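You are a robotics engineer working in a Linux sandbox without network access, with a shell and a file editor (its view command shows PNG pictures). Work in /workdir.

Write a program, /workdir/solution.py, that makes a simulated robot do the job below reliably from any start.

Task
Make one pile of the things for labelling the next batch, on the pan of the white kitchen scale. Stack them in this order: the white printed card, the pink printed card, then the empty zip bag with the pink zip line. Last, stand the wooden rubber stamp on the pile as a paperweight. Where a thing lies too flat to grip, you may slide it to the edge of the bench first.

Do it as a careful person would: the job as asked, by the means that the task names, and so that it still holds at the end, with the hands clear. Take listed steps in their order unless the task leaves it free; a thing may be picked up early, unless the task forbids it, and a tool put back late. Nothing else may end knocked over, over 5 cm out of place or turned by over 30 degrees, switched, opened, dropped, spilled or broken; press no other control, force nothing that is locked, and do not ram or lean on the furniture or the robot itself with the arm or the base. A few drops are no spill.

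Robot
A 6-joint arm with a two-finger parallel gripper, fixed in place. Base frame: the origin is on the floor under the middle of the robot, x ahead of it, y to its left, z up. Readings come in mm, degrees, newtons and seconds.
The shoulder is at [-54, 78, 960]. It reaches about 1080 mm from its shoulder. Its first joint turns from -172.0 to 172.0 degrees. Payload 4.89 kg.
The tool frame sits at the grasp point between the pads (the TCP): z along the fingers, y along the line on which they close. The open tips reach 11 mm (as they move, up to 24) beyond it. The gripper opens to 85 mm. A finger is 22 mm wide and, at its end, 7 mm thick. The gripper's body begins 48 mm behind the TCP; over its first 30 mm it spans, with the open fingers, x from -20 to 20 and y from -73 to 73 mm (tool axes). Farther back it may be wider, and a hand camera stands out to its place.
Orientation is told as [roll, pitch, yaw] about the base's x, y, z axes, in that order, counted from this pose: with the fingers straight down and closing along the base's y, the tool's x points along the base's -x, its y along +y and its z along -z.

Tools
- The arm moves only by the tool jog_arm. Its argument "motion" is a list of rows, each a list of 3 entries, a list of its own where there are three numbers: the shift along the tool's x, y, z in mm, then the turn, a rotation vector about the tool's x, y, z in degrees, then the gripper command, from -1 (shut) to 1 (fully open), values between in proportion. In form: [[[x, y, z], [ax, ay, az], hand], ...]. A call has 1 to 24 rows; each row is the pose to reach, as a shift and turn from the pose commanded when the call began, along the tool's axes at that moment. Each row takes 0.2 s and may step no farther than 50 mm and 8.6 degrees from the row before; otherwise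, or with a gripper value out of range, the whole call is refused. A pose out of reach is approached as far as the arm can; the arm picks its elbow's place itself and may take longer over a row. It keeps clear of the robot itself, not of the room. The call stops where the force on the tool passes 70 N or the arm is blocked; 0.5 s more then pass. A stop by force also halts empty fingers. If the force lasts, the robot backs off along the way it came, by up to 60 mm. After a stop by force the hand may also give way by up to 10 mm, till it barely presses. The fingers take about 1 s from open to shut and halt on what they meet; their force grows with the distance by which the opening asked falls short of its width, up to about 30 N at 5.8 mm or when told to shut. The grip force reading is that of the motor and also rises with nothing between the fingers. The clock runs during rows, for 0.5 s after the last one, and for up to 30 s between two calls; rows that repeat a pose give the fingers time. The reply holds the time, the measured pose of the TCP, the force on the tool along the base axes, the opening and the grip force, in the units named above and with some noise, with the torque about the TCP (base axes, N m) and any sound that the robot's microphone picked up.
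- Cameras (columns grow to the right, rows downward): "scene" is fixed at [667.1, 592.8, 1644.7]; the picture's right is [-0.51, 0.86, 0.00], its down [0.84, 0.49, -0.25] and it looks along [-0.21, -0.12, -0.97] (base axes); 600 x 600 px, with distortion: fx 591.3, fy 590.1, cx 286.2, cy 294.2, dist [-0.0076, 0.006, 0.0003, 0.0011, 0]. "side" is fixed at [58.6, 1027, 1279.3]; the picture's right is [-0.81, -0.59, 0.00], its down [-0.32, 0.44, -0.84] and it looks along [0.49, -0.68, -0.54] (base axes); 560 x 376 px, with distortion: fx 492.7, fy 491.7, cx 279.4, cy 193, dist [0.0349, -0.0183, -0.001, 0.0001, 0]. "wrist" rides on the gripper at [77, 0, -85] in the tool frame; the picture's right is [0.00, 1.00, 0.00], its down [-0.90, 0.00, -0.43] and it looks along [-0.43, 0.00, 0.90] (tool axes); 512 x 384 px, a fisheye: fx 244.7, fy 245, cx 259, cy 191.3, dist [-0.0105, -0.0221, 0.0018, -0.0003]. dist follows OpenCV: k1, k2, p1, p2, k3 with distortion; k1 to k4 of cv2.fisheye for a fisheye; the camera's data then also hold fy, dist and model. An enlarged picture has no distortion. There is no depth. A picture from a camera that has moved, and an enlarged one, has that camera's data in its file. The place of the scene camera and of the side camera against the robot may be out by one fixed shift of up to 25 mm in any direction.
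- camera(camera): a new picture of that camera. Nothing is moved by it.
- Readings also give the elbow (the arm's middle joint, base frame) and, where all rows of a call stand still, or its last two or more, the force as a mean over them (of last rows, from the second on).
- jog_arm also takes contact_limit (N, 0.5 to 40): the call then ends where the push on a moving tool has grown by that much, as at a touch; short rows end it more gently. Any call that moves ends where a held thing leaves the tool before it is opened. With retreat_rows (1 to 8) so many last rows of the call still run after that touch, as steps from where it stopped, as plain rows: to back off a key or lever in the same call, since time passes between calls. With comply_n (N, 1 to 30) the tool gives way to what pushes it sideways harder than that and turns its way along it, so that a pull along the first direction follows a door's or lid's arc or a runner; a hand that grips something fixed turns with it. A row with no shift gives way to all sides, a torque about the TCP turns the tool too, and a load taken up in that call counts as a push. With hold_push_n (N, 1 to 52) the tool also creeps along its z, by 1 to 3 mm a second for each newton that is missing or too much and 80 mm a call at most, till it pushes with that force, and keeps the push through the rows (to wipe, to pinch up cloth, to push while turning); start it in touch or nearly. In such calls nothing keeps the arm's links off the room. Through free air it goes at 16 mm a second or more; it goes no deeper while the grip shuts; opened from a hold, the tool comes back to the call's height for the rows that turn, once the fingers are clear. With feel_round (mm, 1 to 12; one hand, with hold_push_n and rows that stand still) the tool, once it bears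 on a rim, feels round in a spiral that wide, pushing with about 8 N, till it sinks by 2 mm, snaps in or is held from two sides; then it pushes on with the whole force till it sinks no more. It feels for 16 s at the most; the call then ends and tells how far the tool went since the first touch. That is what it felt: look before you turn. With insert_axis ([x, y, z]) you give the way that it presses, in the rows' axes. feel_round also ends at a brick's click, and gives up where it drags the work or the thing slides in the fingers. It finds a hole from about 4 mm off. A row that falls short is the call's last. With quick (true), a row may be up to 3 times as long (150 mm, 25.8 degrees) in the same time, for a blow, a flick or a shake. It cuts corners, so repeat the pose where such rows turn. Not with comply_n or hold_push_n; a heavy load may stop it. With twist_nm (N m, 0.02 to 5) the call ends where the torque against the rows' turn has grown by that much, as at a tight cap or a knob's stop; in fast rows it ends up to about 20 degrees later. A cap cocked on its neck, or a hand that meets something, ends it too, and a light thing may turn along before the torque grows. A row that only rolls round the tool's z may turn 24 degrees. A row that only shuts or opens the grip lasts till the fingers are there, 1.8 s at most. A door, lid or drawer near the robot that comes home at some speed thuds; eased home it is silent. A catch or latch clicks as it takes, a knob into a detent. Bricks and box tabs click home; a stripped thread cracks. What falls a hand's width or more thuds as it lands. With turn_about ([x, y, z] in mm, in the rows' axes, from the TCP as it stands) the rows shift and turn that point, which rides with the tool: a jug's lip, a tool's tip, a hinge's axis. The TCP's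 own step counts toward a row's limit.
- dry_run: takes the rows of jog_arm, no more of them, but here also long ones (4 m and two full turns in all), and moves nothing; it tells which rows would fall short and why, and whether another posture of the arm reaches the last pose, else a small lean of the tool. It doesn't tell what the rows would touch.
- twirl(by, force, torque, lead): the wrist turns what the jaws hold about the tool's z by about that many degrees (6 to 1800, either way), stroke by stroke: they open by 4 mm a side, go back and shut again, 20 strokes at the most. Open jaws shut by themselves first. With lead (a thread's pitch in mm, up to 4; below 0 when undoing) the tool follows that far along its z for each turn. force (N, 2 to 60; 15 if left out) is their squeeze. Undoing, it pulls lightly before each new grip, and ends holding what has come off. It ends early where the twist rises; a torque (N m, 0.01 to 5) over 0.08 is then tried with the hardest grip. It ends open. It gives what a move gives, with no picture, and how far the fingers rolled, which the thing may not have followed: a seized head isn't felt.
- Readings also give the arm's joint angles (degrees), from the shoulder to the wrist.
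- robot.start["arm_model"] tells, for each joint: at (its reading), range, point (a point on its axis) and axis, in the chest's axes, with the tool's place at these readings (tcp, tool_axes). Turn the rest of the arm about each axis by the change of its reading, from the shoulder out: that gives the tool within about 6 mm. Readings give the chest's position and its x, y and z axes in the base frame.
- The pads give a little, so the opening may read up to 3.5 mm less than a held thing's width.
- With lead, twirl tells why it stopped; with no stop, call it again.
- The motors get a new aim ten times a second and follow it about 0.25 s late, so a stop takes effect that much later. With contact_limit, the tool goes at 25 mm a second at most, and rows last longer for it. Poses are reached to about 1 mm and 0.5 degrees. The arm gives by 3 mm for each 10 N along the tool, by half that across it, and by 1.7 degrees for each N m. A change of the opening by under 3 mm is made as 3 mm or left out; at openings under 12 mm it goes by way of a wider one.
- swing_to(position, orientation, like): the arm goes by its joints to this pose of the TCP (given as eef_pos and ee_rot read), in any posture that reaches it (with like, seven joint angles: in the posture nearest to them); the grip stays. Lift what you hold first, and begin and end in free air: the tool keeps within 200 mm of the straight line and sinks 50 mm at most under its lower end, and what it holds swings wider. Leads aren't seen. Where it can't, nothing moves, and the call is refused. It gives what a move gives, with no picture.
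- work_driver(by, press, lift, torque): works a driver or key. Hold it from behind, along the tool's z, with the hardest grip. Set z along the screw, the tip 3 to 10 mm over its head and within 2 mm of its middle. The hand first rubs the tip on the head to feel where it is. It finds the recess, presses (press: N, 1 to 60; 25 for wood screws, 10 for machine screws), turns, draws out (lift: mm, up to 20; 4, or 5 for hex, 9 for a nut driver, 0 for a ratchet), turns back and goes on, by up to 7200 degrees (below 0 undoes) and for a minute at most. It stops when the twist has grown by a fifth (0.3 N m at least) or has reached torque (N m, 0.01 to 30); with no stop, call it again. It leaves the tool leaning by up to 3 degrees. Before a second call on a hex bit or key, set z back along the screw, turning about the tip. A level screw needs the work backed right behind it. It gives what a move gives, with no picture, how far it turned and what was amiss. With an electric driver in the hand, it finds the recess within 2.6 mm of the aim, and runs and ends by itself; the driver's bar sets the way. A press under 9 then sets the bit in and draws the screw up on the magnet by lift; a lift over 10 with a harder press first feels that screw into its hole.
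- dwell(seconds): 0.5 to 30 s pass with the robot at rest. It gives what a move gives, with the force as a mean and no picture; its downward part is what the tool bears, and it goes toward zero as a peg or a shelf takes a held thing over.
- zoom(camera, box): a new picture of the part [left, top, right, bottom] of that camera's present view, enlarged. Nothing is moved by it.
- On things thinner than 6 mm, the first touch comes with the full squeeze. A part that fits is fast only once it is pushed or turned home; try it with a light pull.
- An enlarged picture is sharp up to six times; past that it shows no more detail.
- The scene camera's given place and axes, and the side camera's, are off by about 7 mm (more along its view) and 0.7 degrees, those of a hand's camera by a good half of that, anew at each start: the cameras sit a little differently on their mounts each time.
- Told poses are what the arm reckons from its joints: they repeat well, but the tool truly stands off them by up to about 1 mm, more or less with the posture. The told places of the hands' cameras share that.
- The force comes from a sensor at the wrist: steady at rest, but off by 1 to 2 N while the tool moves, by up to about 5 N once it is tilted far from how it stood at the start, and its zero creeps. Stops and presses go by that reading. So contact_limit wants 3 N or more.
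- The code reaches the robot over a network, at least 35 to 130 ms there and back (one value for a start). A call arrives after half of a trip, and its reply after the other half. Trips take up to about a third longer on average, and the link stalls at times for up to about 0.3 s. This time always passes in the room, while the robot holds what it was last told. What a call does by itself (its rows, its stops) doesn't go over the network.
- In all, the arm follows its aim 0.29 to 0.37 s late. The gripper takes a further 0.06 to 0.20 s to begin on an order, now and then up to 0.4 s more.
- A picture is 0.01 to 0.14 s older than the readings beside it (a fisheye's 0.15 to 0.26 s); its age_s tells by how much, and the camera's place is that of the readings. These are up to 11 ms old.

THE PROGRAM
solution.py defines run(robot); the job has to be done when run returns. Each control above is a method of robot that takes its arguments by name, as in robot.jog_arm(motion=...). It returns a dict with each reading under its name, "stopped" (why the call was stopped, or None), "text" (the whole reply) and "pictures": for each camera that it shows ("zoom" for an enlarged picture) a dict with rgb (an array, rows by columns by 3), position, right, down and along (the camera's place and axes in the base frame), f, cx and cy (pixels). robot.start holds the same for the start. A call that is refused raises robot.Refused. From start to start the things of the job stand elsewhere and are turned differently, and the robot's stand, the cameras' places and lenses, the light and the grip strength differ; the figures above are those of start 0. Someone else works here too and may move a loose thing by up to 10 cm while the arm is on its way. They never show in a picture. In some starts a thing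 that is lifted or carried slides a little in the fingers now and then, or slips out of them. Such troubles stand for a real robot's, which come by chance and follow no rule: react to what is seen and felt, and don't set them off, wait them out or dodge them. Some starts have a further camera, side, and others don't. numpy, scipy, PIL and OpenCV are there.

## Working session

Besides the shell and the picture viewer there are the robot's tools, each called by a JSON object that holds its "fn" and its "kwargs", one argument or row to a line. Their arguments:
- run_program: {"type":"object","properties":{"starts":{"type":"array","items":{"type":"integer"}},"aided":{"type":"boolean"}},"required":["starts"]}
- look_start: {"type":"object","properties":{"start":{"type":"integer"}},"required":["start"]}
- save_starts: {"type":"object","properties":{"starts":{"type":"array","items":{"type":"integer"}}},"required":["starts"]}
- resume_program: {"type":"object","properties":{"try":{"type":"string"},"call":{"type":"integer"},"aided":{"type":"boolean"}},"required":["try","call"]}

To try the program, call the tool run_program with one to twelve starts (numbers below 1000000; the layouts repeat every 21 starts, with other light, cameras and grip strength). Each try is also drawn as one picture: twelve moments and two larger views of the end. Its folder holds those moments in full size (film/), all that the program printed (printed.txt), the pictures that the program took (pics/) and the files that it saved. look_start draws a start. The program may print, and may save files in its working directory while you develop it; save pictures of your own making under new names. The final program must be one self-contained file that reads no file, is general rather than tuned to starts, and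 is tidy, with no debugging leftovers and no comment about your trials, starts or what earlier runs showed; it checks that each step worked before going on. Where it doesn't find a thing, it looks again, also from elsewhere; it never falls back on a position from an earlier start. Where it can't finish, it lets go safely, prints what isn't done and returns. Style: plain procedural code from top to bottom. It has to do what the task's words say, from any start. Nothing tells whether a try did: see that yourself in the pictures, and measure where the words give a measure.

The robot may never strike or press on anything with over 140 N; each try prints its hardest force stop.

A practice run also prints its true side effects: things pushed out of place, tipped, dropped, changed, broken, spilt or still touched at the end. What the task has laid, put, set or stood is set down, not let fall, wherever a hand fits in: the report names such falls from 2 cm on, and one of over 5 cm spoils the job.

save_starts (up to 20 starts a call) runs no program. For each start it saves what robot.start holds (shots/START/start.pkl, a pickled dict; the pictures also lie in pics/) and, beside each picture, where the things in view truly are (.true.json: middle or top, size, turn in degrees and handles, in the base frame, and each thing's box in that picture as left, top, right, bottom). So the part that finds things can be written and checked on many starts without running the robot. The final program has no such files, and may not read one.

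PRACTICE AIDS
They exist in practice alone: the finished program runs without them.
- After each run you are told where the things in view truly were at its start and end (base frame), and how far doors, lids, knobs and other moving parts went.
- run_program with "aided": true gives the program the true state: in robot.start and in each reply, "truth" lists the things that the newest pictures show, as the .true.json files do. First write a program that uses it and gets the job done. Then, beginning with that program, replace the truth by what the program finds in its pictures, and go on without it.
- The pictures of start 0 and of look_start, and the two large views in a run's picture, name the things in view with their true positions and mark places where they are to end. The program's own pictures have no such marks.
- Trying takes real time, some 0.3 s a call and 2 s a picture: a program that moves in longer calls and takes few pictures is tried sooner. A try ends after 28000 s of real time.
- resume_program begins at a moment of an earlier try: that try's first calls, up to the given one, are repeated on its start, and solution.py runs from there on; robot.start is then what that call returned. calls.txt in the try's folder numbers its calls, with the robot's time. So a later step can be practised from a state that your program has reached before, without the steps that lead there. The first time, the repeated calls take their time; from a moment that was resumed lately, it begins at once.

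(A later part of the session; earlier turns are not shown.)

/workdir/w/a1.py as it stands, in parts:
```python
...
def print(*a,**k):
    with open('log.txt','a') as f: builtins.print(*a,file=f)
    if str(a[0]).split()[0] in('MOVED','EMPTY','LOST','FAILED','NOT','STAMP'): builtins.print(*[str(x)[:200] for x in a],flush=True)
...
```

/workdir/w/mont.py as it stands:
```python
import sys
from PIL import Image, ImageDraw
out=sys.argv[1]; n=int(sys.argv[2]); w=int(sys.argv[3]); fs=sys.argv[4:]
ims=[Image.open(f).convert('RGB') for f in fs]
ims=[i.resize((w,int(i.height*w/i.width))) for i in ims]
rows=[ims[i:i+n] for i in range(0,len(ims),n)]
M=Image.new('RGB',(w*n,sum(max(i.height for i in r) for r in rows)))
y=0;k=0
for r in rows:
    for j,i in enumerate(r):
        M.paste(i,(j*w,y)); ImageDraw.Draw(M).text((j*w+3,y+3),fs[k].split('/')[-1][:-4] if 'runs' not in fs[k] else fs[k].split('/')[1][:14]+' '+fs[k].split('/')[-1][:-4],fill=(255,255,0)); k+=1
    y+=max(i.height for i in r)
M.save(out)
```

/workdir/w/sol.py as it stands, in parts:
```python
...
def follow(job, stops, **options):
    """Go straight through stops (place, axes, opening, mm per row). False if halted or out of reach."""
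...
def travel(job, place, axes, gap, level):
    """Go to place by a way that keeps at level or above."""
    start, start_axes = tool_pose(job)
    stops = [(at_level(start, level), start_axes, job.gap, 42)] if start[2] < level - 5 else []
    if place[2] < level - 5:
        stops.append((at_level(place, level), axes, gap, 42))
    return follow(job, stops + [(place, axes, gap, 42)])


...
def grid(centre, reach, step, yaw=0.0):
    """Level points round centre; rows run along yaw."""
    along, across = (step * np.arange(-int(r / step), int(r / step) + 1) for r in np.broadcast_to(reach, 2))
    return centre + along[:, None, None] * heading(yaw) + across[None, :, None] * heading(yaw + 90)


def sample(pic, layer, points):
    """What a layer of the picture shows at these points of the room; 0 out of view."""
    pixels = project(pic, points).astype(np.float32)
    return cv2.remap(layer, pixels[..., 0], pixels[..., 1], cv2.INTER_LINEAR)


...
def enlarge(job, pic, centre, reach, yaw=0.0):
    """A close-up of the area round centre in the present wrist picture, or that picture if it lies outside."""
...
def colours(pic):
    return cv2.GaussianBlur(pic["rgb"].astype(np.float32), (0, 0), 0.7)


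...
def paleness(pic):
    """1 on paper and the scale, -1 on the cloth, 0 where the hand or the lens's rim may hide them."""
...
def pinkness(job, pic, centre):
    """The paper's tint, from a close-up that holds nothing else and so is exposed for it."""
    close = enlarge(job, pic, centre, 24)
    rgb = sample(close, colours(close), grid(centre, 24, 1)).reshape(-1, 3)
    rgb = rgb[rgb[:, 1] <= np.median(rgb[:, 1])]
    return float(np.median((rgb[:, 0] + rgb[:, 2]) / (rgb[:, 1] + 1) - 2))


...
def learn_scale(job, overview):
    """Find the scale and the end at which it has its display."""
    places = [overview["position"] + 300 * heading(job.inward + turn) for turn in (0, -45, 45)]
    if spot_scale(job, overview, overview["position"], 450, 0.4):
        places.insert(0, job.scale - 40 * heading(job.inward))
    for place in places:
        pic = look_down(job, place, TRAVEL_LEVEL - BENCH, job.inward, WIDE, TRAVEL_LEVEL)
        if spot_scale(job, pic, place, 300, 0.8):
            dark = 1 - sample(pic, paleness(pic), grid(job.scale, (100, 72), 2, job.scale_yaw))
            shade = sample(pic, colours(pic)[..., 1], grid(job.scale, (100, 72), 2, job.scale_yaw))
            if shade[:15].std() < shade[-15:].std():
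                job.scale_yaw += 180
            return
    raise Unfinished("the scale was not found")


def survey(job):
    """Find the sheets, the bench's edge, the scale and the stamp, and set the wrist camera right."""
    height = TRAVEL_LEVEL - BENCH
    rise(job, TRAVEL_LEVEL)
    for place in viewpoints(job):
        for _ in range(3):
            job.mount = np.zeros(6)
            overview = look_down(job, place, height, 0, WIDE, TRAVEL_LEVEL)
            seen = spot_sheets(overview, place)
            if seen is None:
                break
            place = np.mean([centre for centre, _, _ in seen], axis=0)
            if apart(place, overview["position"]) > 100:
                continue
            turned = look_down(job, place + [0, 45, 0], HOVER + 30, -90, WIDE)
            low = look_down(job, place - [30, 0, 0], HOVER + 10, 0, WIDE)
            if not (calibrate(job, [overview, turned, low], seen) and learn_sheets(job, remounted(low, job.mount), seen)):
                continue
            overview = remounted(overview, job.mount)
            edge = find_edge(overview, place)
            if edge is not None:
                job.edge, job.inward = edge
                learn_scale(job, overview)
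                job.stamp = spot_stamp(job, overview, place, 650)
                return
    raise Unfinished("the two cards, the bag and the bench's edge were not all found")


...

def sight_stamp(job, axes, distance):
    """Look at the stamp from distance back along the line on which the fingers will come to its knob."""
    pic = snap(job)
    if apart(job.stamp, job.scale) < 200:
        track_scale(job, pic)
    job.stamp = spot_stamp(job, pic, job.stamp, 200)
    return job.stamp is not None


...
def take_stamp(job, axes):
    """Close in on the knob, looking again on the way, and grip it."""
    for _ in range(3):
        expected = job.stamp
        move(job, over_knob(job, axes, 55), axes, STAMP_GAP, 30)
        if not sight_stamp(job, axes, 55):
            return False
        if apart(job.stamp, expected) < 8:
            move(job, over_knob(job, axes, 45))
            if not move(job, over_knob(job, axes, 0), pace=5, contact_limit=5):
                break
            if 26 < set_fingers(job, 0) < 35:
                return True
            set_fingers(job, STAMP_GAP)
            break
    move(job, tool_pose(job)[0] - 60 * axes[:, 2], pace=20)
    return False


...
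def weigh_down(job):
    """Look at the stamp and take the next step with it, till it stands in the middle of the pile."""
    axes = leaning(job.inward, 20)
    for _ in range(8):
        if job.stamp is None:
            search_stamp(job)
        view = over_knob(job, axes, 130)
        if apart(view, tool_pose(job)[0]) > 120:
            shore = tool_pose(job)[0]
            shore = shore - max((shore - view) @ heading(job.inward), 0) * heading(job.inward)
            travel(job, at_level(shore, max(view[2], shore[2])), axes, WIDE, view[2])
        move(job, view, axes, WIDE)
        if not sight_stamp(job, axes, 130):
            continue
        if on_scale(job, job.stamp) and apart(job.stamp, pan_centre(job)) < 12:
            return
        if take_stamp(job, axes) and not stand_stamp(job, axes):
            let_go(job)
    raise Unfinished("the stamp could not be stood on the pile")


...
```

```bash
cd /workdir; P=runs/014_start18/pics; python3 w/mont.py /tmp/m.png 4 330 $P/013_zoom.png $P/071_zoom.png $P/077_zoom.png $P/081_zoom.png $P/011_zoom.png $P/044_zoom.png $P/069_wrist.png $P/070_zoom.png; python3 - <<'E'
import numpy as np
from PIL import Image
for n in ['013','071','077','081','011','044']:
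    a=np.array(Image.open(f'/workdir/runs/014_start18/pics/{n}_zoom.png').convert('RGB')).reshape(-1,3)
    print(n,a.shape,np.percentile(a,[10,25,50,75,90],axis=0).tolist())
E
sed -n 90,135p runs/014_start18/calls.txt | cut -c1-200
```

```text
013 (262144, 3) [[252.0, 202.0, 201.0], [254.0, 207.0, 207.0], [255.0, 214.0, 213.0], [255.0, 220.0, 219.0], [255.0, 225.0, 225.0]]
071 (262144, 3) [[253.0, 220.0, 220.0], [254.0, 234.0, 233.0], [255.0, 241.0, 240.0], [255.0, 248.0, 247.0], [255.0, 252.0, 251.0]]
077 (262144, 3) [[207.0, 166.0, 165.0], [218.0, 176.0, 175.0], [239.0, 193.0, 192.0], [253.0, 208.0, 205.0], [255.0, 223.0, 221.0]]
081 (262144, 3) [[245.0, 196.0, 196.0], [253.0, 210.0, 209.0], [255.0, 216.0, 215.0], [255.0, 223.0, 221.0], [255.0, 226.0, 225.0]]
011 (262144, 3) [[233.0, 216.0, 202.0], [242.0, 225.0, 210.0], [251.0, 233.0, 218.0], [254.0, 239.0, 223.0], [255.0, 245.0, 229.0]]
044 (262144, 3) [[252.0, 239.0, 224.0], [254.0, 252.0, 238.0], [255.0, 254.0, 244.0], [255.0, 255.0, 251.0], [255.0, 255.0, 255.0]]
90 149.2 s camera
91 150.6 s jog_arm
92 150.7 s camera
93 151.7 s jog_arm
94 154.5 s jog_arm
95 156.4 s jog_arm
96 158.1 s jog_arm
97 160.4 s jog_arm
98 162.1 s jog_arm
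99 163.3 s jog_arm
100 163.4 s camera
101 164.9 s jog_arm
102 165.0 s camera
103 166.0 s jog_arm
104 168.7 s jog_arm
105 170.9 s jog_arm
106 176.0 s jog_arm
107 176.1 s camera
108 177.1 s jog_arm
109 179.6 s jog_arm
110 181.6 s jog_arm
111 183.3 s jog_arm
112 184.4 s jog_arm
113 184.6 s camera
```

View /tmp/m.png

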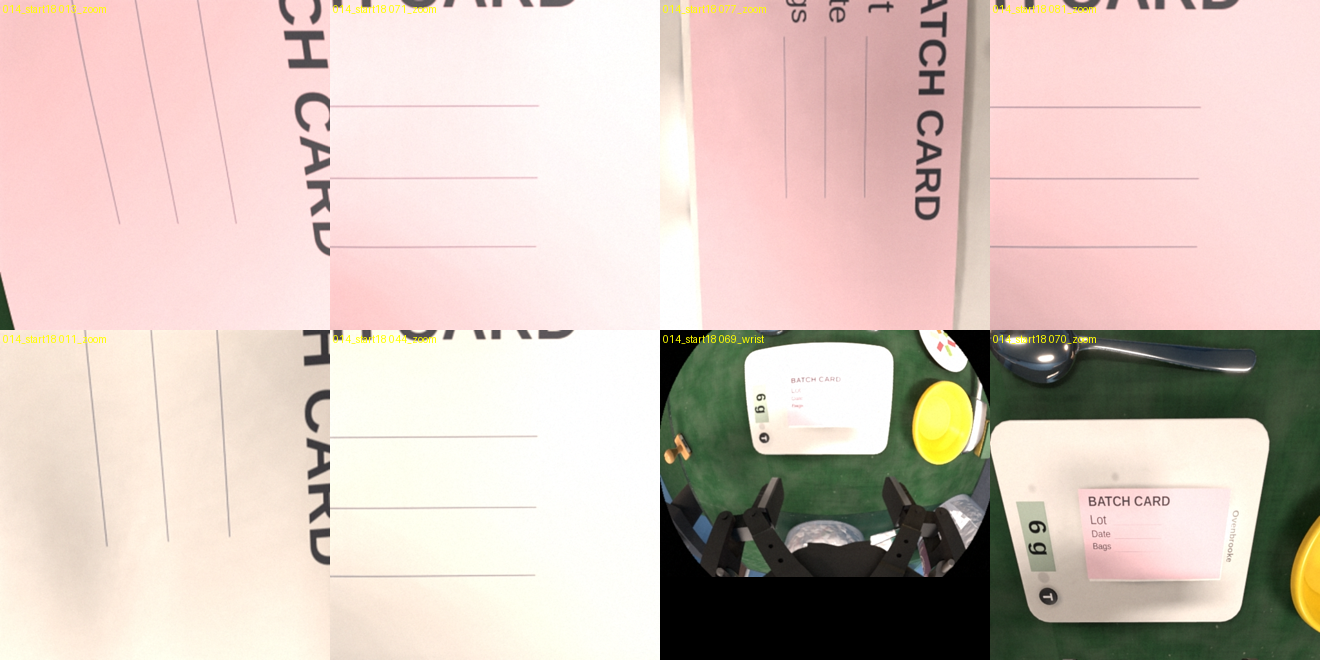

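```bash
cd /workdir; cp w/sol.py w/sol_v1.py; python3 - <<'E'
s=open('w/sol.py').read()
s=s.replace('''    close = enlarge(job, pic, centre, 24)
    rgb = sample(close, colours(close), grid(centre, 24, 1)).reshape(-1, 3)
    rgb = rgb[rgb[:, 1] <= np.median(rgb[:, 1])]
    return float''','''    for _ in range(3):
        close = enlarge(job, pic, centre, 24)
        paper = cv2.morphologyEx(sample(close, colours(close), grid(centre, 24, 1)), cv2.MORPH_CLOSE, np.ones((5, 5)))
        rgb = paper[paper[..., 1] <= np.percentile(paper[..., 1], 25)]
        if np.median(rgb[:, 1]) < 220 or np.median(rgb[:, 0]) < 250:
            break
    return float''')
s=s.replace('''            dark = 1 - sample(pic, paleness(pic), grid(job.scale, (100, 72), 2, job.scale_yaw))
''','')
s=s.replace('''def sight_stamp(job, axes, distance):
    """Look at the stamp from distance back along the line on which the fingers will come to its knob."""''','''def sight_stamp(job):
    """Update the stamp's place from where the tool stands. False if it isn't seen."""''')
s=s.replace('sight_stamp(job, axes, 55)','sight_stamp(job)').replace('sight_stamp(job, axes, 130)','sight_stamp(job)')
s=s.replace('''    return follow(job, stops + [(place, axes, gap, 42)])
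''','''    return follow(job, stops + [(place, axes, gap, 42)] * 3)
''')
open('w/sol.py','w').write(s)
E
cat w/sol.py w/dev.py > solution.py; python3 -c "import ast;ast.parse(open('solution.py').read())"
```

```text
(no output)
```

{"fn": "run_program", "kwargs": {
  "starts": [19,20,21,22,23,24,25,26,27,28,29,30],
  "aided": true
}}

```text
start 19: the program ran to its end; ended at 171 s after 103 calls; force stops 0; side effects: none; picture: runs/015_start19/film.png
truly, at the start (base frame, mm): spare white card middle [440.0, 610.0, 722.0], its own corners [[379.0, 568.0, 720.0], [506.0, 577.0, 720.0], [501.0, 652.0, 720.0], [374.0, 643.0, 720.0]], 100% lying open; kitchen scale pan top [723.0, 445.0, 738.0], turned -90.0 degrees; batch card middle [440.0, 510.0, 722.0], its own corners [[377.0, 472.0, 720.0], [503.0, 472.0, 720.0], [503.0, 548.0, 720.0], [377.0, 548.0, 720.0]], 100% lying open; large zip bag middle [458.0, 730.0, 721.0], its own corners [[524.0, 690.0, 721.0], [521.0, 775.0, 721.0], [396.0, 770.0, 720.0], [399.0, 685.0, 720.0]], 100% lying open; rubber stamp middle [480.0, 171.0, 759.0], turned -4.0 degrees; kitchen scale tare button middle [619.0, 390.0, 739.0], slid to -0.0 (shut 0.0, open 2.0); spoon middle [705.0, 570.0, 729.0], turned 178.0 degrees; kitchen scale middle [705.0, 445.0, 729.0], turned -90.0 degrees; sealer timer dial middle [623.0, 795.0, 743.0], turned to -85.7 degrees (shut -120.0, open 120.0); mixed cracker bag middle [632.0, 138.0, 908.0], turned -110.0 degrees; mixed cracker bag middle [624.0, 131.0, 851.0], turned -123.0 degrees
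truly, at the end (base frame, mm): spare white card middle [727.0, 444.0, 739.0], its own corners [[663.0, 406.0, 739.0], [790.0, 405.0, 738.0], [791.0, 481.0, 738.0], [664.0, 482.0, 738.0]], 100% lying open; kitchen scale pan top [723.0, 445.0, 738.0], turned -90.0 degrees; batch card middle [726.0, 445.0, 739.0], its own corners [[663.0, 407.0, 739.0], [790.0, 408.0, 739.0], [789.0, 484.0, 739.0], [662.0, 483.0, 739.0]], 100% lying open; large zip bag middle [718.0, 446.0, 740.0], its own corners [[784.0, 407.0, 739.0], [780.0, 492.0, 740.0], [656.0, 486.0, 739.0], [660.0, 401.0, 740.0]], 100% lying open; rubber stamp middle [722.0, 445.0, 779.0], turned -4.0 degrees; kitchen scale middle [705.0, 445.0, 729.0], turned -90.0 degrees; kitchen scale tare button middle [619.0, 390.0, 739.0], slid to -0.0 (shut 0.0, open 2.0); spoon middle [705.0, 570.0, 729.0], turned 178.0 degrees; mixed cracker bag middle [700.0, 182.0, 887.0], turned -167.0 degrees; mixed cracker bag middle [679.0, 174.0, 827.0], turned -142.0 degrees; mixed cracker bag middle [771.0, 169.0, 890.0], turned 145.0 degrees; small yellow bowl middle [915.0, 425.0, 744.0], turned 0.0 degrees; mixed cracker bag middle [744.0, 170.0, 820.0], turned 154.0 degrees; mixed cracker bag middle [674.0, 137.0, 914.0], turned -171.0 degrees; mixed cracker bag middle [632.0, 138.0, 908.0], turned -110.0 degrees; mixed cracker bag middle [736.0, 141.0, 891.0], turned 18.0 degrees
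truly, parts that move: kitchen scale tare button slides from 0 (shut) to 2 (open) mm: -0 at the start, -0 to -0 on the way, -0 at the end; sealer timer dial turns from -120 (shut) to 120 (open) degrees: -85.7 at the start, -85.7 to -85.7 on the way, -85.7 at the end; sealer arm turns from -22 (shut) to 0 (open) degrees: -22 at the start, -22 to -22 on the way, -22 at the end
Done: the white card, the pink card and the zip bag lie on the pan, under the stamp.

start 20: the program ran to its end; ended at 156 s after 94 calls; force stops 0; side effects: none; picture: runs/015_start20/film.png
truly, at the start (base frame, mm): spare white card middle [440.0, 560.0, 722.0], its own corners [[379.0, 518.0, 720.0], [506.0, 527.0, 720.0], [501.0, 602.0, 720.0], [374.0, 593.0, 720.0]], 100% lying open; kitchen scale pan top [723.0, 395.0, 738.0], turned -90.0 degrees; batch card middle [440.0, 460.0, 722.0], its own corners [[377.0, 422.0, 720.0], [503.0, 422.0, 720.0], [503.0, 498.0, 720.0], [377.0, 498.0, 720.0]], 100% lying open; large zip bag middle [458.0, 680.0, 721.0], its own corners [[524.0, 640.0, 721.0], [521.0, 725.0, 721.0], [396.0, 720.0, 720.0], [399.0, 635.0, 720.0]], 100% lying open; rubber stamp middle [602.0, 232.0, 759.0], turned -2.0 degrees; kitchen scale tare button middle [619.0, 340.0, 739.0], slid to -0.0 (shut 0.0, open 2.0); mixed cracker bag middle [632.0, 88.0, 908.0], turned -110.0 degrees; kitchen scale middle [705.0, 395.0, 729.0], turned -90.0 degrees; spoon middle [705.0, 520.0, 729.0], turned 178.0 degrees; mixed cracker bag middle [624.0, 81.0, 851.0], turned -123.0 degrees; mixed cracker bag middle [700.0, 132.0, 887.0], turned -167.0 degrees; mixed cracker bag middle [674.0, 87.0, 914.0], turned -171.0 degrees; mixed cracker bag middle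 [679.0, 124.0, 827.0], turned -142.0 degrees; mixed cracker bag middle [642.0, 57.0, 860.0], turned -78.0 degrees; mixed cracker bag middle [613.0, 21.0, 886.0], turned -76.0 degrees; mixed cracker bag middle [647.0, 103.0, 770.0], turned -136.0 degrees
truly, at the end (base frame, mm): spare white card middle [725.0, 394.0, 739.0], its own corners [[661.0, 356.0, 739.0], [788.0, 356.0, 738.0], [788.0, 432.0, 738.0], [661.0, 432.0, 738.0]], 100% lying open; kitchen scale pan top [723.0, 395.0, 738.0], turned -90.0 degrees; batch card middle [726.0, 394.0, 739.0], its own corners [[663.0, 356.0, 739.0], [790.0, 357.0, 739.0], [789.0, 433.0, 739.0], [662.0, 432.0, 739.0]], 100% lying open; large zip bag middle [718.0, 395.0, 740.0], its own corners [[783.0, 354.0, 739.0], [781.0, 438.0, 739.0], [657.0, 436.0, 739.0], [658.0, 351.0, 740.0]], 100% lying open; rubber stamp middle [724.0, 401.0, 779.0], turned -6.0 degrees; kitchen scale middle [705.0, 395.0, 729.0], turned -90.0 degrees; kitchen scale tare button middle [619.0, 340.0, 739.0], slid to -0.0 (shut 0.0, open 2.0); spoon middle [705.0, 520.0, 729.0], turned 178.0 degrees; mixed cracker bag middle [700.0, 132.0, 887.0], turned -167.0 degrees; mixed cracker bag middle [679.0, 124.0, 827.0], turned -142.0 degrees; mixed cracker bag middle [771.0, 119.0, 890.0], turned 145.0 degrees; small yellow bowl middle [915.0, 375.0, 744.0], turned 0.0 degrees; mixed cracker bag middle [744.0, 120.0, 820.0], turned 154.0 degrees; mixed cracker bag middle [674.0, 87.0, 914.0], turned -171.0 degrees; mixed cracker bag middle [632.0, 88.0, 908.0], turned -110.0 degrees; mixed cracker bag middle [736.0, 91.0, 891.0], turned 18.0 degrees
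truly, parts that move: kitchen scale tare button slides from 0 (shut) to 2 (open) mm: -0 at the start, -0 to -0 on the way, -0 at the end; sealer arm turns from -22 (shut) to 0 (open) degrees: -22 at the start, -22 to -22 on the way, -22 at the end; sealer timer dial turns from -120 (shut) to 120 (open) degrees: -85.7 at the start, -85.7 to -85.7 on the way, -85.7 at the end
Done: the white card, the pink card and the zip bag lie on the pan, under the stamp.

start 21: the program ran to its end; ended at 164 s after 94 calls; force stops 0; side effects: none; picture: runs/015_start21/film.png
truly, at the start (base frame, mm): spare white card middle [490.0, 660.0, 722.0], its own corners [[429.0, 618.0, 720.0], [556.0, 627.0, 720.0], [551.0, 702.0, 720.0], [424.0, 693.0, 720.0]], 100% lying open; kitchen scale pan top [773.0, 495.0, 738.0], turned -90.0 degrees; batch card middle [490.0, 560.0, 722.0], its own corners [[427.0, 522.0, 720.0], [553.0, 522.0, 720.0], [553.0, 598.0, 720.0], [427.0, 598.0, 720.0]], 100% lying open; large zip bag middle [508.0, 780.0, 721.0], its own corners [[574.0, 740.0, 721.0], [571.0, 825.0, 721.0], [446.0, 820.0, 720.0], [449.0, 735.0, 720.0]], 100% lying open; rubber stamp middle [524.0, 339.0, 759.0], turned -33.0 degrees; mixed cracker bag middle [682.0, 188.0, 908.0], turned -110.0 degrees; mixed cracker bag middle [663.0, 121.0, 886.0], turned -76.0 degrees; mixed cracker bag middle [674.0, 181.0, 851.0], turned -123.0 degrees; mixed cracker bag middle [724.0, 187.0, 914.0], turned -171.0 degrees; mixed cracker bag middle [692.0, 157.0, 860.0], turned -78.0 degrees; mixed cracker bag middle [720.0, 129.0, 908.0], turned -90.0 degrees; mixed cracker bag middle [750.0, 232.0, 887.0], turned -167.0 degrees; mixed cracker bag middle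 [729.0, 134.0, 889.0], turned 152.0 degrees; mixed cracker bag middle [722.0, 97.0, 918.0], turned 154.0 degrees; mixed cracker bag middle [674.0, 108.0, 821.0], turned -83.0 degrees; mixed cracker bag middle [729.0, 224.0, 827.0], turned -142.0 degrees
truly, at the end (base frame, mm): spare white card middle [778.0, 493.0, 739.0], its own corners [[713.0, 457.0, 739.0], [840.0, 454.0, 738.0], [842.0, 530.0, 738.0], [716.0, 533.0, 738.0]], 100% lying open; kitchen scale pan top [773.0, 495.0, 738.0], turned -90.0 degrees; batch card middle [776.0, 494.0, 739.0], its own corners [[712.0, 457.0, 739.0], [839.0, 455.0, 739.0], [840.0, 531.0, 739.0], [713.0, 533.0, 739.0]], 100% lying open; large zip bag middle [770.0, 493.0, 740.0], its own corners [[833.0, 449.0, 740.0], [835.0, 534.0, 740.0], [710.0, 536.0, 740.0], [709.0, 451.0, 740.0]], 100% lying open; rubber stamp middle [773.0, 496.0, 779.0], turned -29.0 degrees; kitchen scale middle [755.0, 495.0, 729.0], turned -90.0 degrees; kitchen scale tare button middle [669.0, 440.0, 739.0], slid to -0.0 (shut 0.0, open 2.0); spoon middle [755.0, 620.0, 729.0], turned 178.0 degrees; mixed cracker bag middle [750.0, 232.0, 887.0], turned -167.0 degrees; mixed cracker bag middle [729.0, 224.0, 827.0], turned -142.0 degrees; mixed cracker bag middle [821.0, 219.0, 890.0], turned 145.0 degrees; small yellow bowl middle [965.0, 475.0, 744.0], turned 0.0 degrees; mixed cracker bag middle [794.0, 220.0, 820.0], turned 154.0 degrees; mixed cracker bag middle [724.0, 187.0, 914.0], turned -171.0 degrees; mixed cracker bag middle [682.0, 188.0, 908.0], turned -110.0 degrees; mixed cracker bag middle [786.0, 191.0, 891.0], turned 18.0 degrees
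truly, parts that move: sealer timer dial turns from -120 (shut) to 120 (open) degrees: -85.7 at the start, -85.7 to -85.7 on the way, -85.7 at the end; sealer arm turns from -22 (shut) to 0 (open) degrees: -22 at the start, -22 to -22 on the way, -22 at the end; kitchen scale tare button slides from 0 (shut) to 2 (open) mm: -0 at the start, -0 to -0 on the way, -0 at the end
Done: the white card, the pink card and the zip bag lie on the pan, under the stamp.

start 22: the program ran to its end; ended at 162 s after 94 calls; force stops 0; side effects: none; picture: runs/015_start22/film.png
truly, at the start (base frame, mm): spare white card middle [540.0, 560.0, 722.0], its own corners [[479.0, 518.0, 720.0], [606.0, 527.0, 720.0], [601.0, 602.0, 720.0], [474.0, 593.0, 720.0]], 100% lying open; kitchen scale pan top [823.0, 395.0, 738.0], turned -90.0 degrees; batch card middle [540.0, 460.0, 722.0], its own corners [[477.0, 422.0, 720.0], [603.0, 422.0, 720.0], [603.0, 498.0, 720.0], [477.0, 498.0, 720.0]], 100% lying open; large zip bag middle [558.0, 680.0, 721.0], its own corners [[624.0, 640.0, 721.0], [621.0, 725.0, 721.0], [496.0, 720.0, 720.0], [499.0, 635.0, 720.0]], 100% lying open; rubber stamp middle [513.0, 246.0, 759.0], turned 26.0 degrees; kitchen scale tare button middle [719.0, 340.0, 739.0], slid to -0.0 (shut 0.0, open 2.0); mixed cracker bag middle [732.0, 88.0, 908.0], turned -110.0 degrees; mixed cracker bag middle [724.0, 81.0, 851.0], turned -123.0 degrees; mixed cracker bag middle [800.0, 132.0, 887.0], turned -167.0 degrees; mixed cracker bag middle [779.0, 124.0, 827.0], turned -142.0 degrees; kitchen scale middle [805.0, 395.0, 729.0], turned -90.0 degrees; mixed cracker bag middle [774.0, 87.0, 914.0], turned -171.0 degrees; mixed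 cracker bag middle [747.0, 103.0, 770.0], turned -136.0 degrees; mixed cracker bag middle [713.0, 21.0, 886.0], turned -76.0 degrees; spoon middle [805.0, 520.0, 729.0], turned 178.0 degrees; mixed cracker bag middle [765.0, 41.0, 840.0], turned 178.0 degrees
truly, at the end (base frame, mm): spare white card middle [823.0, 394.0, 739.0], its own corners [[759.0, 356.0, 739.0], [886.0, 356.0, 738.0], [886.0, 432.0, 738.0], [759.0, 432.0, 738.0]], 100% lying open; kitchen scale pan top [823.0, 395.0, 738.0], turned -90.0 degrees; batch card middle [826.0, 394.0, 739.0], its own corners [[763.0, 356.0, 739.0], [890.0, 356.0, 739.0], [890.0, 432.0, 739.0], [763.0, 432.0, 739.0]], 100% lying open; large zip bag middle [817.0, 393.0, 740.0], its own corners [[881.0, 350.0, 740.0], [882.0, 435.0, 740.0], [757.0, 436.0, 740.0], [756.0, 351.0, 740.0]], 100% lying open; rubber stamp middle [824.0, 396.0, 779.0], turned 23.0 degrees; kitchen scale middle [805.0, 395.0, 729.0], turned -90.0 degrees; kitchen scale tare button middle [719.0, 340.0, 739.0], slid to -0.0 (shut 0.0, open 2.0); spoon middle [805.0, 520.0, 729.0], turned 178.0 degrees; mixed cracker bag middle [800.0, 132.0, 887.0], turned -167.0 degrees; mixed cracker bag middle [779.0, 124.0, 827.0], turned -142.0 degrees; mixed cracker bag middle [871.0, 119.0, 890.0], turned 145.0 degrees; small yellow bowl middle [1015.0, 375.0, 744.0], turned 0.0 degrees; mixed cracker bag middle [844.0, 120.0, 820.0], turned 154.0 degrees; mixed cracker bag middle [774.0, 87.0, 914.0], turned -171.0 degrees; mixed cracker bag middle [732.0, 88.0, 908.0], turned -110.0 degrees; mixed cracker bag middle [836.0, 91.0, 891.0], turned 18.0 degrees
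truly, parts that move: kitchen scale tare button slides from 0 (shut) to 2 (open) mm: -0 at the start, -0 to -0 on the way, -0 at the end; sealer timer dial turns from -120 (shut) to 120 (open) degrees: -85.7 at the start, -85.7 to -85.7 on the way, -85.7 at the end; sealer arm turns from -22 (shut) to 0 (open) degrees: -22 at the start, -22 to -22 on the way, -22 at the end
Done: the white card, the pink card and the zip bag lie on the pan, under the stamp.

start 23: the program ran to its end; ended at 164 s after 94 calls; force stops 0; side effects: none; picture: runs/015_start23/film.png
truly, at the start (base frame, mm): spare white card middle [490.0, 560.0, 722.0], its own corners [[429.0, 518.0, 720.0], [556.0, 527.0, 720.0], [551.0, 602.0, 720.0], [424.0, 593.0, 720.0]], 100% lying open; kitchen scale pan top [773.0, 395.0, 738.0], turned -90.0 degrees; batch card middle [490.0, 460.0, 722.0], its own corners [[427.0, 422.0, 720.0], [553.0, 422.0, 720.0], [553.0, 498.0, 720.0], [427.0, 498.0, 720.0]], 100% lying open; large zip bag middle [508.0, 680.0, 721.0], its own corners [[574.0, 640.0, 721.0], [571.0, 725.0, 721.0], [446.0, 720.0, 720.0], [449.0, 635.0, 720.0]], 100% lying open; rubber stamp middle [583.0, 294.0, 759.0], turned 79.0 degrees; mixed cracker bag middle [682.0, 88.0, 908.0], turned -110.0 degrees; mixed cracker bag middle [724.0, 87.0, 914.0], turned -171.0 degrees; mixed cracker bag middle [674.0, 81.0, 851.0], turned -123.0 degrees; mixed cracker bag middle [663.0, 21.0, 886.0], turned -76.0 degrees; mixed cracker bag middle [750.0, 132.0, 887.0], turned -167.0 degrees; mixed cracker bag middle [692.0, 57.0, 860.0], turned -78.0 degrees; mixed cracker bag middle [720.0, 29.0, 908.0], turned -90.0 degrees; mixed cracker bag middle [729.0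, 124.0, 827.0], turned -142.0 degrees; mixed cracker bag middle [722.0, -3.0, 918.0], turned 154.0 degrees; mixed cracker bag middle [786.0, 91.0, 891.0], turned 18.0 degrees; mixed cracker bag middle [723.0, 47.0, 818.0], turned -142.0 degrees
truly, at the end (base frame, mm): spare white card middle [774.0, 394.0, 739.0], its own corners [[711.0, 355.0, 739.0], [838.0, 357.0, 738.0], [837.0, 433.0, 738.0], [710.0, 431.0, 738.0]], 100% lying open; kitchen scale pan top [773.0, 395.0, 738.0], turned -90.0 degrees; batch card middle [775.0, 395.0, 739.0], its own corners [[711.0, 358.0, 739.0], [838.0, 356.0, 739.0], [839.0, 432.0, 739.0], [713.0, 434.0, 739.0]], 100% lying open; large zip bag middle [770.0, 394.0, 740.0], its own corners [[833.0, 349.0, 740.0], [836.0, 434.0, 740.0], [711.0, 438.0, 740.0], [708.0, 353.0, 740.0]], 100% lying open; rubber stamp middle [775.0, 394.0, 779.0], turned 78.0 degrees; kitchen scale middle [755.0, 395.0, 729.0], turned -90.0 degrees; kitchen scale tare button middle [669.0, 340.0, 739.0], slid to -0.0 (shut 0.0, open 2.0); spoon middle [755.0, 520.0, 729.0], turned 178.0 degrees; mixed cracker bag middle [750.0, 132.0, 887.0], turned -167.0 degrees; mixed cracker bag middle [729.0, 124.0, 827.0], turned -142.0 degrees; mixed cracker bag middle [821.0, 119.0, 890.0], turned 145.0 degrees; small yellow bowl middle [965.0, 375.0, 744.0], turned 0.0 degrees; mixed cracker bag middle [794.0, 120.0, 820.0], turned 154.0 degrees; mixed cracker bag middle [724.0, 87.0, 914.0], turned -171.0 degrees; mixed cracker bag middle [682.0, 88.0, 908.0], turned -110.0 degrees; mixed cracker bag middle [786.0, 91.0, 891.0], turned 18.0 degrees
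truly, parts that move: sealer timer dial turns from -120 (shut) to 120 (open) degrees: -85.7 at the start, -85.7 to -85.7 on the way, -85.7 at the end; sealer arm turns from -22 (shut) to 0 (open) degrees: -22 at the start, -22 to -22 on the way, -22 at the end; kitchen scale tare button slides from 0 (shut) to 2 (open) mm: -0 at the start, -0 to -0 on the way, -0 at the end
Done: the white card, the pink card and the zip bag lie on the pan, under the stamp.

start 24: the program ran to its end; ended at 161 s after 94 calls; force stops 0; side effects: none; picture: runs/015_start24/film.png
truly, at the start (base frame, mm): spare white card middle [490.0, 610.0, 722.0], its own corners [[429.0, 568.0, 720.0], [556.0, 577.0, 720.0], [551.0, 652.0, 720.0], [424.0, 643.0, 720.0]], 100% lying open; kitchen scale pan top [773.0, 445.0, 738.0], turned -90.0 degrees; batch card middle [490.0, 510.0, 722.0], its own corners [[427.0, 472.0, 720.0], [553.0, 472.0, 720.0], [553.0, 548.0, 720.0], [427.0, 548.0, 720.0]], 100% lying open; large zip bag middle [508.0, 730.0, 721.0], its own corners [[574.0, 690.0, 721.0], [571.0, 775.0, 721.0], [446.0, 770.0, 720.0], [449.0, 685.0, 720.0]], 100% lying open; rubber stamp middle [471.0, 101.0, 759.0], turned 129.0 degrees; mixed cracker bag middle [682.0, 138.0, 908.0], turned -110.0 degrees; mixed cracker bag middle [724.0, 137.0, 914.0], turned -171.0 degrees; mixed cracker bag middle [674.0, 131.0, 851.0], turned -123.0 degrees; mixed cracker bag middle [750.0, 182.0, 887.0], turned -167.0 degrees; kitchen scale tare button middle [669.0, 390.0, 739.0], slid to -0.0 (shut 0.0, open 2.0); mixed cracker bag middle [663.0, 71.0, 886.0], turned -76.0 degrees; mixed cracker bag middle [692.0, 107.0, 860.0], turned -78.0 degrees;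 mixed cracker bag middle [729.0, 174.0, 827.0], turned -142.0 degrees; mixed cracker bag middle [720.0, 79.0, 908.0], turned -90.0 degrees; mixed cracker bag middle [729.0, 84.0, 889.0], turned 152.0 degrees; mixed cracker bag middle [697.0, 153.0, 770.0], turned -136.0 degrees
truly, at the end (base frame, mm): spare white card middle [778.0, 444.0, 739.0], its own corners [[714.0, 406.0, 739.0], [841.0, 406.0, 738.0], [841.0, 482.0, 738.0], [714.0, 482.0, 738.0]], 100% lying open; kitchen scale pan top [773.0, 445.0, 738.0], turned -90.0 degrees; batch card middle [776.0, 443.0, 739.0], its own corners [[712.0, 405.0, 739.0], [839.0, 405.0, 739.0], [839.0, 481.0, 739.0], [712.0, 481.0, 739.0]], 100% lying open; large zip bag middle [769.0, 443.0, 740.0], its own corners [[833.0, 400.0, 740.0], [835.0, 484.0, 741.0], [710.0, 487.0, 739.0], [708.0, 402.0, 740.0]], 100% lying open; rubber stamp middle [773.0, 446.0, 779.0], turned 132.0 degrees; kitchen scale middle [755.0, 445.0, 729.0], turned -90.0 degrees; kitchen scale tare button middle [669.0, 390.0, 739.0], slid to -0.0 (shut 0.0, open 2.0); spoon middle [755.0, 570.0, 729.0], turned 178.0 degrees; mixed cracker bag middle [750.0, 182.0, 887.0], turned -167.0 degrees; mixed cracker bag middle [729.0, 174.0, 827.0], turned -142.0 degrees; mixed cracker bag middle [821.0, 169.0, 890.0], turned 145.0 degrees; small yellow bowl middle [965.0, 425.0, 744.0], turned 0.0 degrees; mixed cracker bag middle [794.0, 170.0, 820.0], turned 154.0 degrees; mixed cracker bag middle [724.0, 137.0, 914.0], turned -171.0 degrees; mixed cracker bag middle [682.0, 138.0, 908.0], turned -110.0 degrees; mixed cracker bag middle [786.0, 141.0, 891.0], turned 18.0 degrees
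truly, parts that move: kitchen scale tare button slides from 0 (shut) to 2 (open) mm: -0 at the start, -0 to -0 on the way, -0 at the end; sealer timer dial turns from -120 (shut) to 120 (open) degrees: -85.7 at the start, -85.7 to -85.7 on the way, -85.7 at the end; sealer arm turns from -22 (shut) to 0 (open) degrees: -22 at the start, -22 to -22 on the way, -22 at the end
Done: the white card, the pink card and the zip bag lie on the pan, under the stamp.

start 25: the program ran to its end; ended at 160 s after 94 calls; force stops 0; side effects: none; picture: runs/015_start25/film.png
truly, at the start (base frame, mm): spare white card middle [440.0, 610.0, 722.0], its own corners [[379.0, 568.0, 720.0], [506.0, 577.0, 720.0], [501.0, 652.0, 720.0], [374.0, 643.0, 720.0]], 100% lying open; kitchen scale pan top [723.0, 445.0, 738.0], turned -90.0 degrees; batch card middle [440.0, 510.0, 722.0], its own corners [[377.0, 472.0, 720.0], [503.0, 472.0, 720.0], [503.0, 548.0, 720.0], [377.0, 548.0, 720.0]], 100% lying open; large zip bag middle [458.0, 730.0, 721.0], its own corners [[524.0, 690.0, 721.0], [521.0, 775.0, 721.0], [396.0, 770.0, 720.0], [399.0, 685.0, 720.0]], 100% lying open; rubber stamp middle [407.0, 330.0, 759.0], turned 118.0 degrees; mixed cracker bag middle [672.0, 47.0, 918.0], turned 154.0 degrees; mixed cracker bag middle [613.0, 71.0, 886.0], turned -76.0 degrees; mixed cracker bag middle [670.0, 79.0, 908.0], turned -90.0 degrees; mixed cracker bag middle [632.0, 138.0, 908.0], turned -110.0 degrees; mixed cracker bag middle [659.0, 10.0, 873.0], turned -40.0 degrees; mixed cracker bag middle [679.0, 84.0, 889.0], turned 152.0 degrees; mixed cracker bag middle [674.0, 137.0, 914.0], turned -171.0 degrees; mixed cracker bag middle [721.0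, 58.0, 907.0], turned 4.0 degrees; mixed cracker bag middle [642.0, 107.0, 860.0], turned -78.0 degrees; mixed cracker bag middle [723.0, -1.0, 900.0], turned 60.0 degrees; mixed cracker bag middle [624.0, 131.0, 851.0], turned -123.0 degrees
truly, at the end (base frame, mm): spare white card middle [727.0, 445.0, 739.0], its own corners [[664.0, 406.0, 739.0], [791.0, 409.0, 738.0], [790.0, 484.0, 738.0], [663.0, 482.0, 738.0]], 100% lying open; kitchen scale pan top [723.0, 445.0, 738.0], turned -90.0 degrees; batch card middle [724.0, 446.0, 739.0], its own corners [[661.0, 408.0, 739.0], [788.0, 407.0, 739.0], [788.0, 483.0, 739.0], [661.0, 484.0, 739.0]], 100% lying open; large zip bag middle [718.0, 444.0, 740.0], its own corners [[781.0, 400.0, 740.0], [783.0, 485.0, 741.0], [659.0, 488.0, 740.0], [657.0, 403.0, 740.0]], 100% lying open; rubber stamp middle [723.0, 446.0, 779.0], turned 119.0 degrees; kitchen scale middle [705.0, 445.0, 729.0], turned -90.0 degrees; kitchen scale tare button middle [619.0, 390.0, 739.0], slid to -0.0 (shut 0.0, open 2.0); spoon middle [705.0, 570.0, 729.0], turned 178.0 degrees; mixed cracker bag middle [700.0, 182.0, 887.0], turned -167.0 degrees; mixed cracker bag middle [679.0, 174.0, 827.0], turned -142.0 degrees; mixed cracker bag middle [771.0, 169.0, 890.0], turned 145.0 degrees; small yellow bowl middle [915.0, 425.0, 744.0], turned 0.0 degrees; mixed cracker bag middle [744.0, 170.0, 820.0], turned 154.0 degrees; mixed cracker bag middle [674.0, 137.0, 914.0], turned -171.0 degrees; mixed cracker bag middle [632.0, 138.0, 908.0], turned -110.0 degrees; mixed cracker bag middle [736.0, 141.0, 891.0], turned 18.0 degrees
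truly, parts that move: sealer arm turns from -22 (shut) to 0 (open) degrees: -22 at the start, -22 to -22 on the way, -22 at the end; sealer timer dial turns from -120 (shut) to 120 (open) degrees: -85.7 at the start, -85.7 to -85.7 on the way, -85.7 at the end; kitchen scale tare button slides from 0 (shut) to 2 (open) mm: -0 at the start, -0 to -0 on the way, -0 at the end
Done: the white card, the pink card and the zip bag lie on the pan, under the stamp.

start 26: the program ran to its end; ended at 166 s after 94 calls; force stops 0; side effects: none; picture: runs/015_start26/film.png
truly, at the start (base frame, mm): spare white card middle [490.0, 560.0, 722.0], its own corners [[429.0, 518.0, 720.0], [556.0, 527.0, 720.0], [551.0, 602.0, 720.0], [424.0, 593.0, 720.0]], 100% lying open; kitchen scale pan top [773.0, 395.0, 738.0], turned -90.0 degrees; batch card middle [490.0, 460.0, 722.0], its own corners [[427.0, 422.0, 720.0], [553.0, 422.0, 720.0], [553.0, 498.0, 720.0], [427.0, 498.0, 720.0]], 100% lying open; large zip bag middle [508.0, 680.0, 721.0], its own corners [[574.0, 640.0, 721.0], [571.0, 725.0, 721.0], [446.0, 720.0, 720.0], [449.0, 635.0, 720.0]], 100% lying open; rubber stamp middle [495.0, 220.0, 759.0], turned -40.0 degrees; mixed cracker bag middle [663.0, 21.0, 886.0], turned -76.0 degrees; mixed cracker bag middle [682.0, 88.0, 908.0], turned -110.0 degrees; mixed cracker bag middle [674.0, 81.0, 851.0], turned -123.0 degrees; mixed cracker bag middle [692.0, 57.0, 860.0], turned -78.0 degrees; mixed cracker bag middle [674.0, 8.0, 821.0], turned -83.0 degrees; mixed cracker bag middle [720.0, 29.0, 908.0], turned -90.0 degrees; mixed cracker bag middle [722.0, -3.0, 918.0], turned 154.0 degrees; mixed cracker bag middle [709.0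, -40.0, 873.0], turned -40.0 degrees; mixed cracker bag middle [724.0, 87.0, 914.0], turned -171.0 degrees; mixed cracker bag middle [715.0, 41.0, 840.0], turned 178.0 degrees; mixed cracker bag middle [729.0, 34.0, 889.0], turned 152.0 degrees
truly, at the end (base frame, mm): spare white card middle [776.0, 395.0, 739.0], its own corners [[713.0, 356.0, 739.0], [840.0, 358.0, 738.0], [838.0, 434.0, 738.0], [711.0, 432.0, 738.0]], 100% lying open; kitchen scale pan top [773.0, 395.0, 738.0], turned -90.0 degrees; batch card middle [776.0, 394.0, 739.0], its own corners [[712.0, 357.0, 739.0], [839.0, 356.0, 739.0], [839.0, 432.0, 739.0], [712.0, 433.0, 739.0]], 100% lying open; large zip bag middle [770.0, 395.0, 740.0], its own corners [[835.0, 353.0, 739.0], [835.0, 438.0, 741.0], [710.0, 438.0, 739.0], [710.0, 353.0, 740.0]], 100% lying open; rubber stamp middle [774.0, 395.0, 779.0], turned -40.0 degrees; kitchen scale middle [755.0, 395.0, 729.0], turned -90.0 degrees; kitchen scale tare button middle [669.0, 340.0, 739.0], slid to -0.0 (shut 0.0, open 2.0); spoon middle [755.0, 520.0, 729.0], turned 178.0 degrees; mixed cracker bag middle [750.0, 132.0, 887.0], turned -167.0 degrees; mixed cracker bag middle [729.0, 124.0, 827.0], turned -142.0 degrees; mixed cracker bag middle [821.0, 119.0, 890.0], turned 145.0 degrees; small yellow bowl middle [965.0, 375.0, 744.0], turned 0.0 degrees; mixed cracker bag middle [794.0, 120.0, 820.0], turned 154.0 degrees; mixed cracker bag middle [724.0, 87.0, 914.0], turned -171.0 degrees; mixed cracker bag middle [682.0, 88.0, 908.0], turned -110.0 degrees; mixed cracker bag middle [786.0, 91.0, 891.0], turned 18.0 degrees
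truly, parts that move: sealer timer dial turns from -120 (shut) to 120 (open) degrees: -85.7 at the start, -85.7 to -85.7 on the way, -85.7 at the end; sealer arm turns from -22 (shut) to 0 (open) degrees: -22 at the start, -22 to -22 on the way, -22 at the end; kitchen scale tare button slides from 0 (shut) to 2 (open) mm: -0 at the start, -0 to -0 on the way, -0 at the end
Done: the white card, the pink card and the zip bag lie on the pan, under the stamp.

start 27: the program ran to its end; ended at 167 s after 102 calls; force stops 0; side effects: none; picture: runs/015_start27/film.png
truly, at the start (base frame, mm): spare white card middle [440.0, 610.0, 722.0], its own corners [[379.0, 568.0, 720.0], [506.0, 577.0, 720.0], [501.0, 652.0, 720.0], [374.0, 643.0, 720.0]], 100% lying open; kitchen scale pan top [723.0, 445.0, 738.0], turned -90.0 degrees; batch card middle [440.0, 510.0, 722.0], its own corners [[377.0, 472.0, 720.0], [503.0, 472.0, 720.0], [503.0, 548.0, 720.0], [377.0, 548.0, 720.0]], 100% lying open; large zip bag middle [458.0, 730.0, 721.0], its own corners [[524.0, 690.0, 721.0], [521.0, 775.0, 721.0], [396.0, 770.0, 720.0], [399.0, 685.0, 720.0]], 100% lying open; rubber stamp middle [384.0, 262.0, 759.0], turned -38.0 degrees; kitchen scale tare button middle [619.0, 390.0, 739.0], slid to -0.0 (shut 0.0, open 2.0); mixed cracker bag middle [632.0, 138.0, 908.0], turned -110.0 degrees; spoon middle [705.0, 570.0, 729.0], turned 178.0 degrees; kitchen scale middle [705.0, 445.0, 729.0], turned -90.0 degrees; mixed cracker bag middle [624.0, 131.0, 851.0], turned -123.0 degrees; mixed cracker bag middle [700.0, 182.0, 887.0], turned -167.0 degrees; mixed cracker bag middle [674.0, 137.0, 914.0], turned -171.0 degrees
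truly, at the end (base frame, mm): spare white card middle [722.0, 444.0, 739.0], its own corners [[659.0, 405.0, 739.0], [786.0, 406.0, 738.0], [786.0, 482.0, 738.0], [659.0, 481.0, 738.0]], 100% lying open; kitchen scale pan top [723.0, 445.0, 738.0], turned -90.0 degrees; batch card middle [726.0, 445.0, 739.0], its own corners [[662.0, 407.0, 739.0], [789.0, 407.0, 739.0], [789.0, 483.0, 739.0], [662.0, 483.0, 739.0]], 100% lying open; large zip bag middle [717.0, 444.0, 740.0], its own corners [[781.0, 401.0, 739.0], [782.0, 486.0, 740.0], [657.0, 487.0, 740.0], [657.0, 402.0, 741.0]], 100% lying open; rubber stamp middle [723.0, 445.0, 779.0], turned -39.0 degrees; kitchen scale middle [705.0, 445.0, 729.0], turned -90.0 degrees; kitchen scale tare button middle [619.0, 390.0, 739.0], slid to -0.0 (shut 0.0, open 2.0); spoon middle [705.0, 570.0, 729.0], turned 178.0 degrees; mixed cracker bag middle [700.0, 182.0, 887.0], turned -167.0 degrees; mixed cracker bag middle [679.0, 174.0, 827.0], turned -142.0 degrees; mixed cracker bag middle [771.0, 169.0, 890.0], turned 145.0 degrees; small yellow bowl middle [915.0, 425.0, 744.0], turned 0.0 degrees; mixed cracker bag middle [744.0, 170.0, 820.0], turned 154.0 degrees; mixed cracker bag middle [674.0, 137.0, 914.0], turned -171.0 degrees; mixed cracker bag middle [632.0, 138.0, 908.0], turned -110.0 degrees; mixed cracker bag middle [736.0, 141.0, 891.0], turned 18.0 degrees
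truly, parts that move: kitchen scale tare button slides from 0 (shut) to 2 (open) mm: -0 at the start, -0 to -0 on the way, -0 at the end; sealer arm turns from -22 (shut) to 0 (open) degrees: -22 at the start, -22 to -22 on the way, -22 at the end; sealer timer dial turns from -120 (shut) to 120 (open) degrees: -85.7 at the start, -85.7 to -85.7 on the way, -85.7 at the end
Done: the white card, the pink card and the zip bag lie on the pan, under the stamp.

start 28: the program ran to its end; ended at 158 s after 95 calls; force stops 0; side effects: none; picture: runs/015_start28/film.png
truly, at the start (base frame, mm): spare white card middle [540.0, 560.0, 722.0], its own corners [[479.0, 518.0, 720.0], [606.0, 527.0, 720.0], [601.0, 602.0, 720.0], [474.0, 593.0, 720.0]], 100% lying open; kitchen scale pan top [823.0, 395.0, 738.0], turned -90.0 degrees; batch card middle [540.0, 460.0, 722.0], its own corners [[477.0, 422.0, 720.0], [603.0, 422.0, 720.0], [603.0, 498.0, 720.0], [477.0, 498.0, 720.0]], 100% lying open; large zip bag middle [558.0, 680.0, 721.0], its own corners [[624.0, 640.0, 721.0], [621.0, 725.0, 721.0], [496.0, 720.0, 720.0], [499.0, 635.0, 720.0]], 100% lying open; rubber stamp middle [668.0, 264.0, 759.0], turned -131.0 degrees; mixed cracker bag middle [732.0, 88.0, 908.0], turned -110.0 degrees; mixed cracker bag middle [724.0, 81.0, 851.0], turned -123.0 degrees; mixed cracker bag middle [713.0, 21.0, 886.0], turned -76.0 degrees; mixed cracker bag middle [774.0, 87.0, 914.0], turned -171.0 degrees; mixed cracker bag middle [742.0, 57.0, 860.0], turned -78.0 degrees; mixed cracker bag middle [800.0, 132.0, 887.0], turned -167.0 degrees; mixed cracker bag middle [779.0, 124.0, 827.0], turned -142.0 degrees; mixed cracker bag middle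 [770.0, 29.0, 908.0], turned -90.0 degrees; kitchen scale tare button middle [719.0, 340.0, 739.0], slid to -0.0 (shut 0.0, open 2.0); mixed cracker bag middle [765.0, 41.0, 840.0], turned 178.0 degrees; mixed cracker bag middle [747.0, 103.0, 770.0], turned -136.0 degrees
truly, at the end (base frame, mm): spare white card middle [824.0, 394.0, 739.0], its own corners [[761.0, 356.0, 739.0], [887.0, 356.0, 738.0], [888.0, 432.0, 738.0], [761.0, 432.0, 738.0]], 100% lying open; kitchen scale pan top [823.0, 395.0, 738.0], turned -90.0 degrees; batch card middle [823.0, 396.0, 739.0], its own corners [[761.0, 356.0, 739.0], [888.0, 359.0, 739.0], [886.0, 435.0, 738.0], [759.0, 432.0, 739.0]], 100% lying open; large zip bag middle [820.0, 394.0, 740.0], its own corners [[884.0, 351.0, 740.0], [885.0, 436.0, 740.0], [760.0, 437.0, 740.0], [759.0, 353.0, 740.0]], 100% lying open; rubber stamp middle [824.0, 395.0, 779.0], turned -130.0 degrees; kitchen scale middle [805.0, 395.0, 729.0], turned -90.0 degrees; kitchen scale tare button middle [719.0, 340.0, 739.0], slid to -0.0 (shut 0.0, open 2.0); spoon middle [805.0, 520.0, 729.0], turned 178.0 degrees; mixed cracker bag middle [800.0, 132.0, 887.0], turned -167.0 degrees; mixed cracker bag middle [779.0, 124.0, 827.0], turned -142.0 degrees; mixed cracker bag middle [871.0, 119.0, 890.0], turned 145.0 degrees; small yellow bowl middle [1015.0, 375.0, 744.0], turned 0.0 degrees; mixed cracker bag middle [844.0, 120.0, 820.0], turned 154.0 degrees; mixed cracker bag middle [774.0, 87.0, 914.0], turned -171.0 degrees; mixed cracker bag middle [732.0, 88.0, 908.0], turned -110.0 degrees; mixed cracker bag middle [836.0, 91.0, 891.0], turned 18.0 degrees
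truly, parts that move: kitchen scale tare button slides from 0 (shut) to 2 (open) mm: -0 at the start, -0 to -0 on the way, -0 at the end; sealer timer dial turns from -120 (shut) to 120 (open) degrees: -85.7 at the start, -85.7 to -85.7 on the way, -85.7 at the end; sealer arm turns from -22 (shut) to 0 (open) degrees: -22 at the start, -22 to -22 on the way, -22 at the end
Done: the white card, the pink card and the zip bag lie on the pan, under the stamp.

start 29: the program ran to its end; ended at 178 s after 105 calls; force stops 0; side effects: none; picture: runs/015_start29/film.png
truly, at the start (base frame, mm): spare white card middle [440.0, 560.0, 722.0], its own corners [[379.0, 518.0, 720.0], [506.0, 527.0, 720.0], [501.0, 602.0, 720.0], [374.0, 593.0, 720.0]], 100% lying open; kitchen scale pan top [723.0, 395.0, 738.0], turned -90.0 degrees; batch card middle [440.0, 460.0, 722.0], its own corners [[377.0, 422.0, 720.0], [503.0, 422.0, 720.0], [503.0, 498.0, 720.0], [377.0, 498.0, 720.0]], 100% lying open; large zip bag middle [458.0, 680.0, 721.0], its own corners [[524.0, 640.0, 721.0], [521.0, 725.0, 721.0], [396.0, 720.0, 720.0], [399.0, 635.0, 720.0]], 100% lying open; rubber stamp middle [490.0, 212.0, 759.0], turned 175.0 degrees
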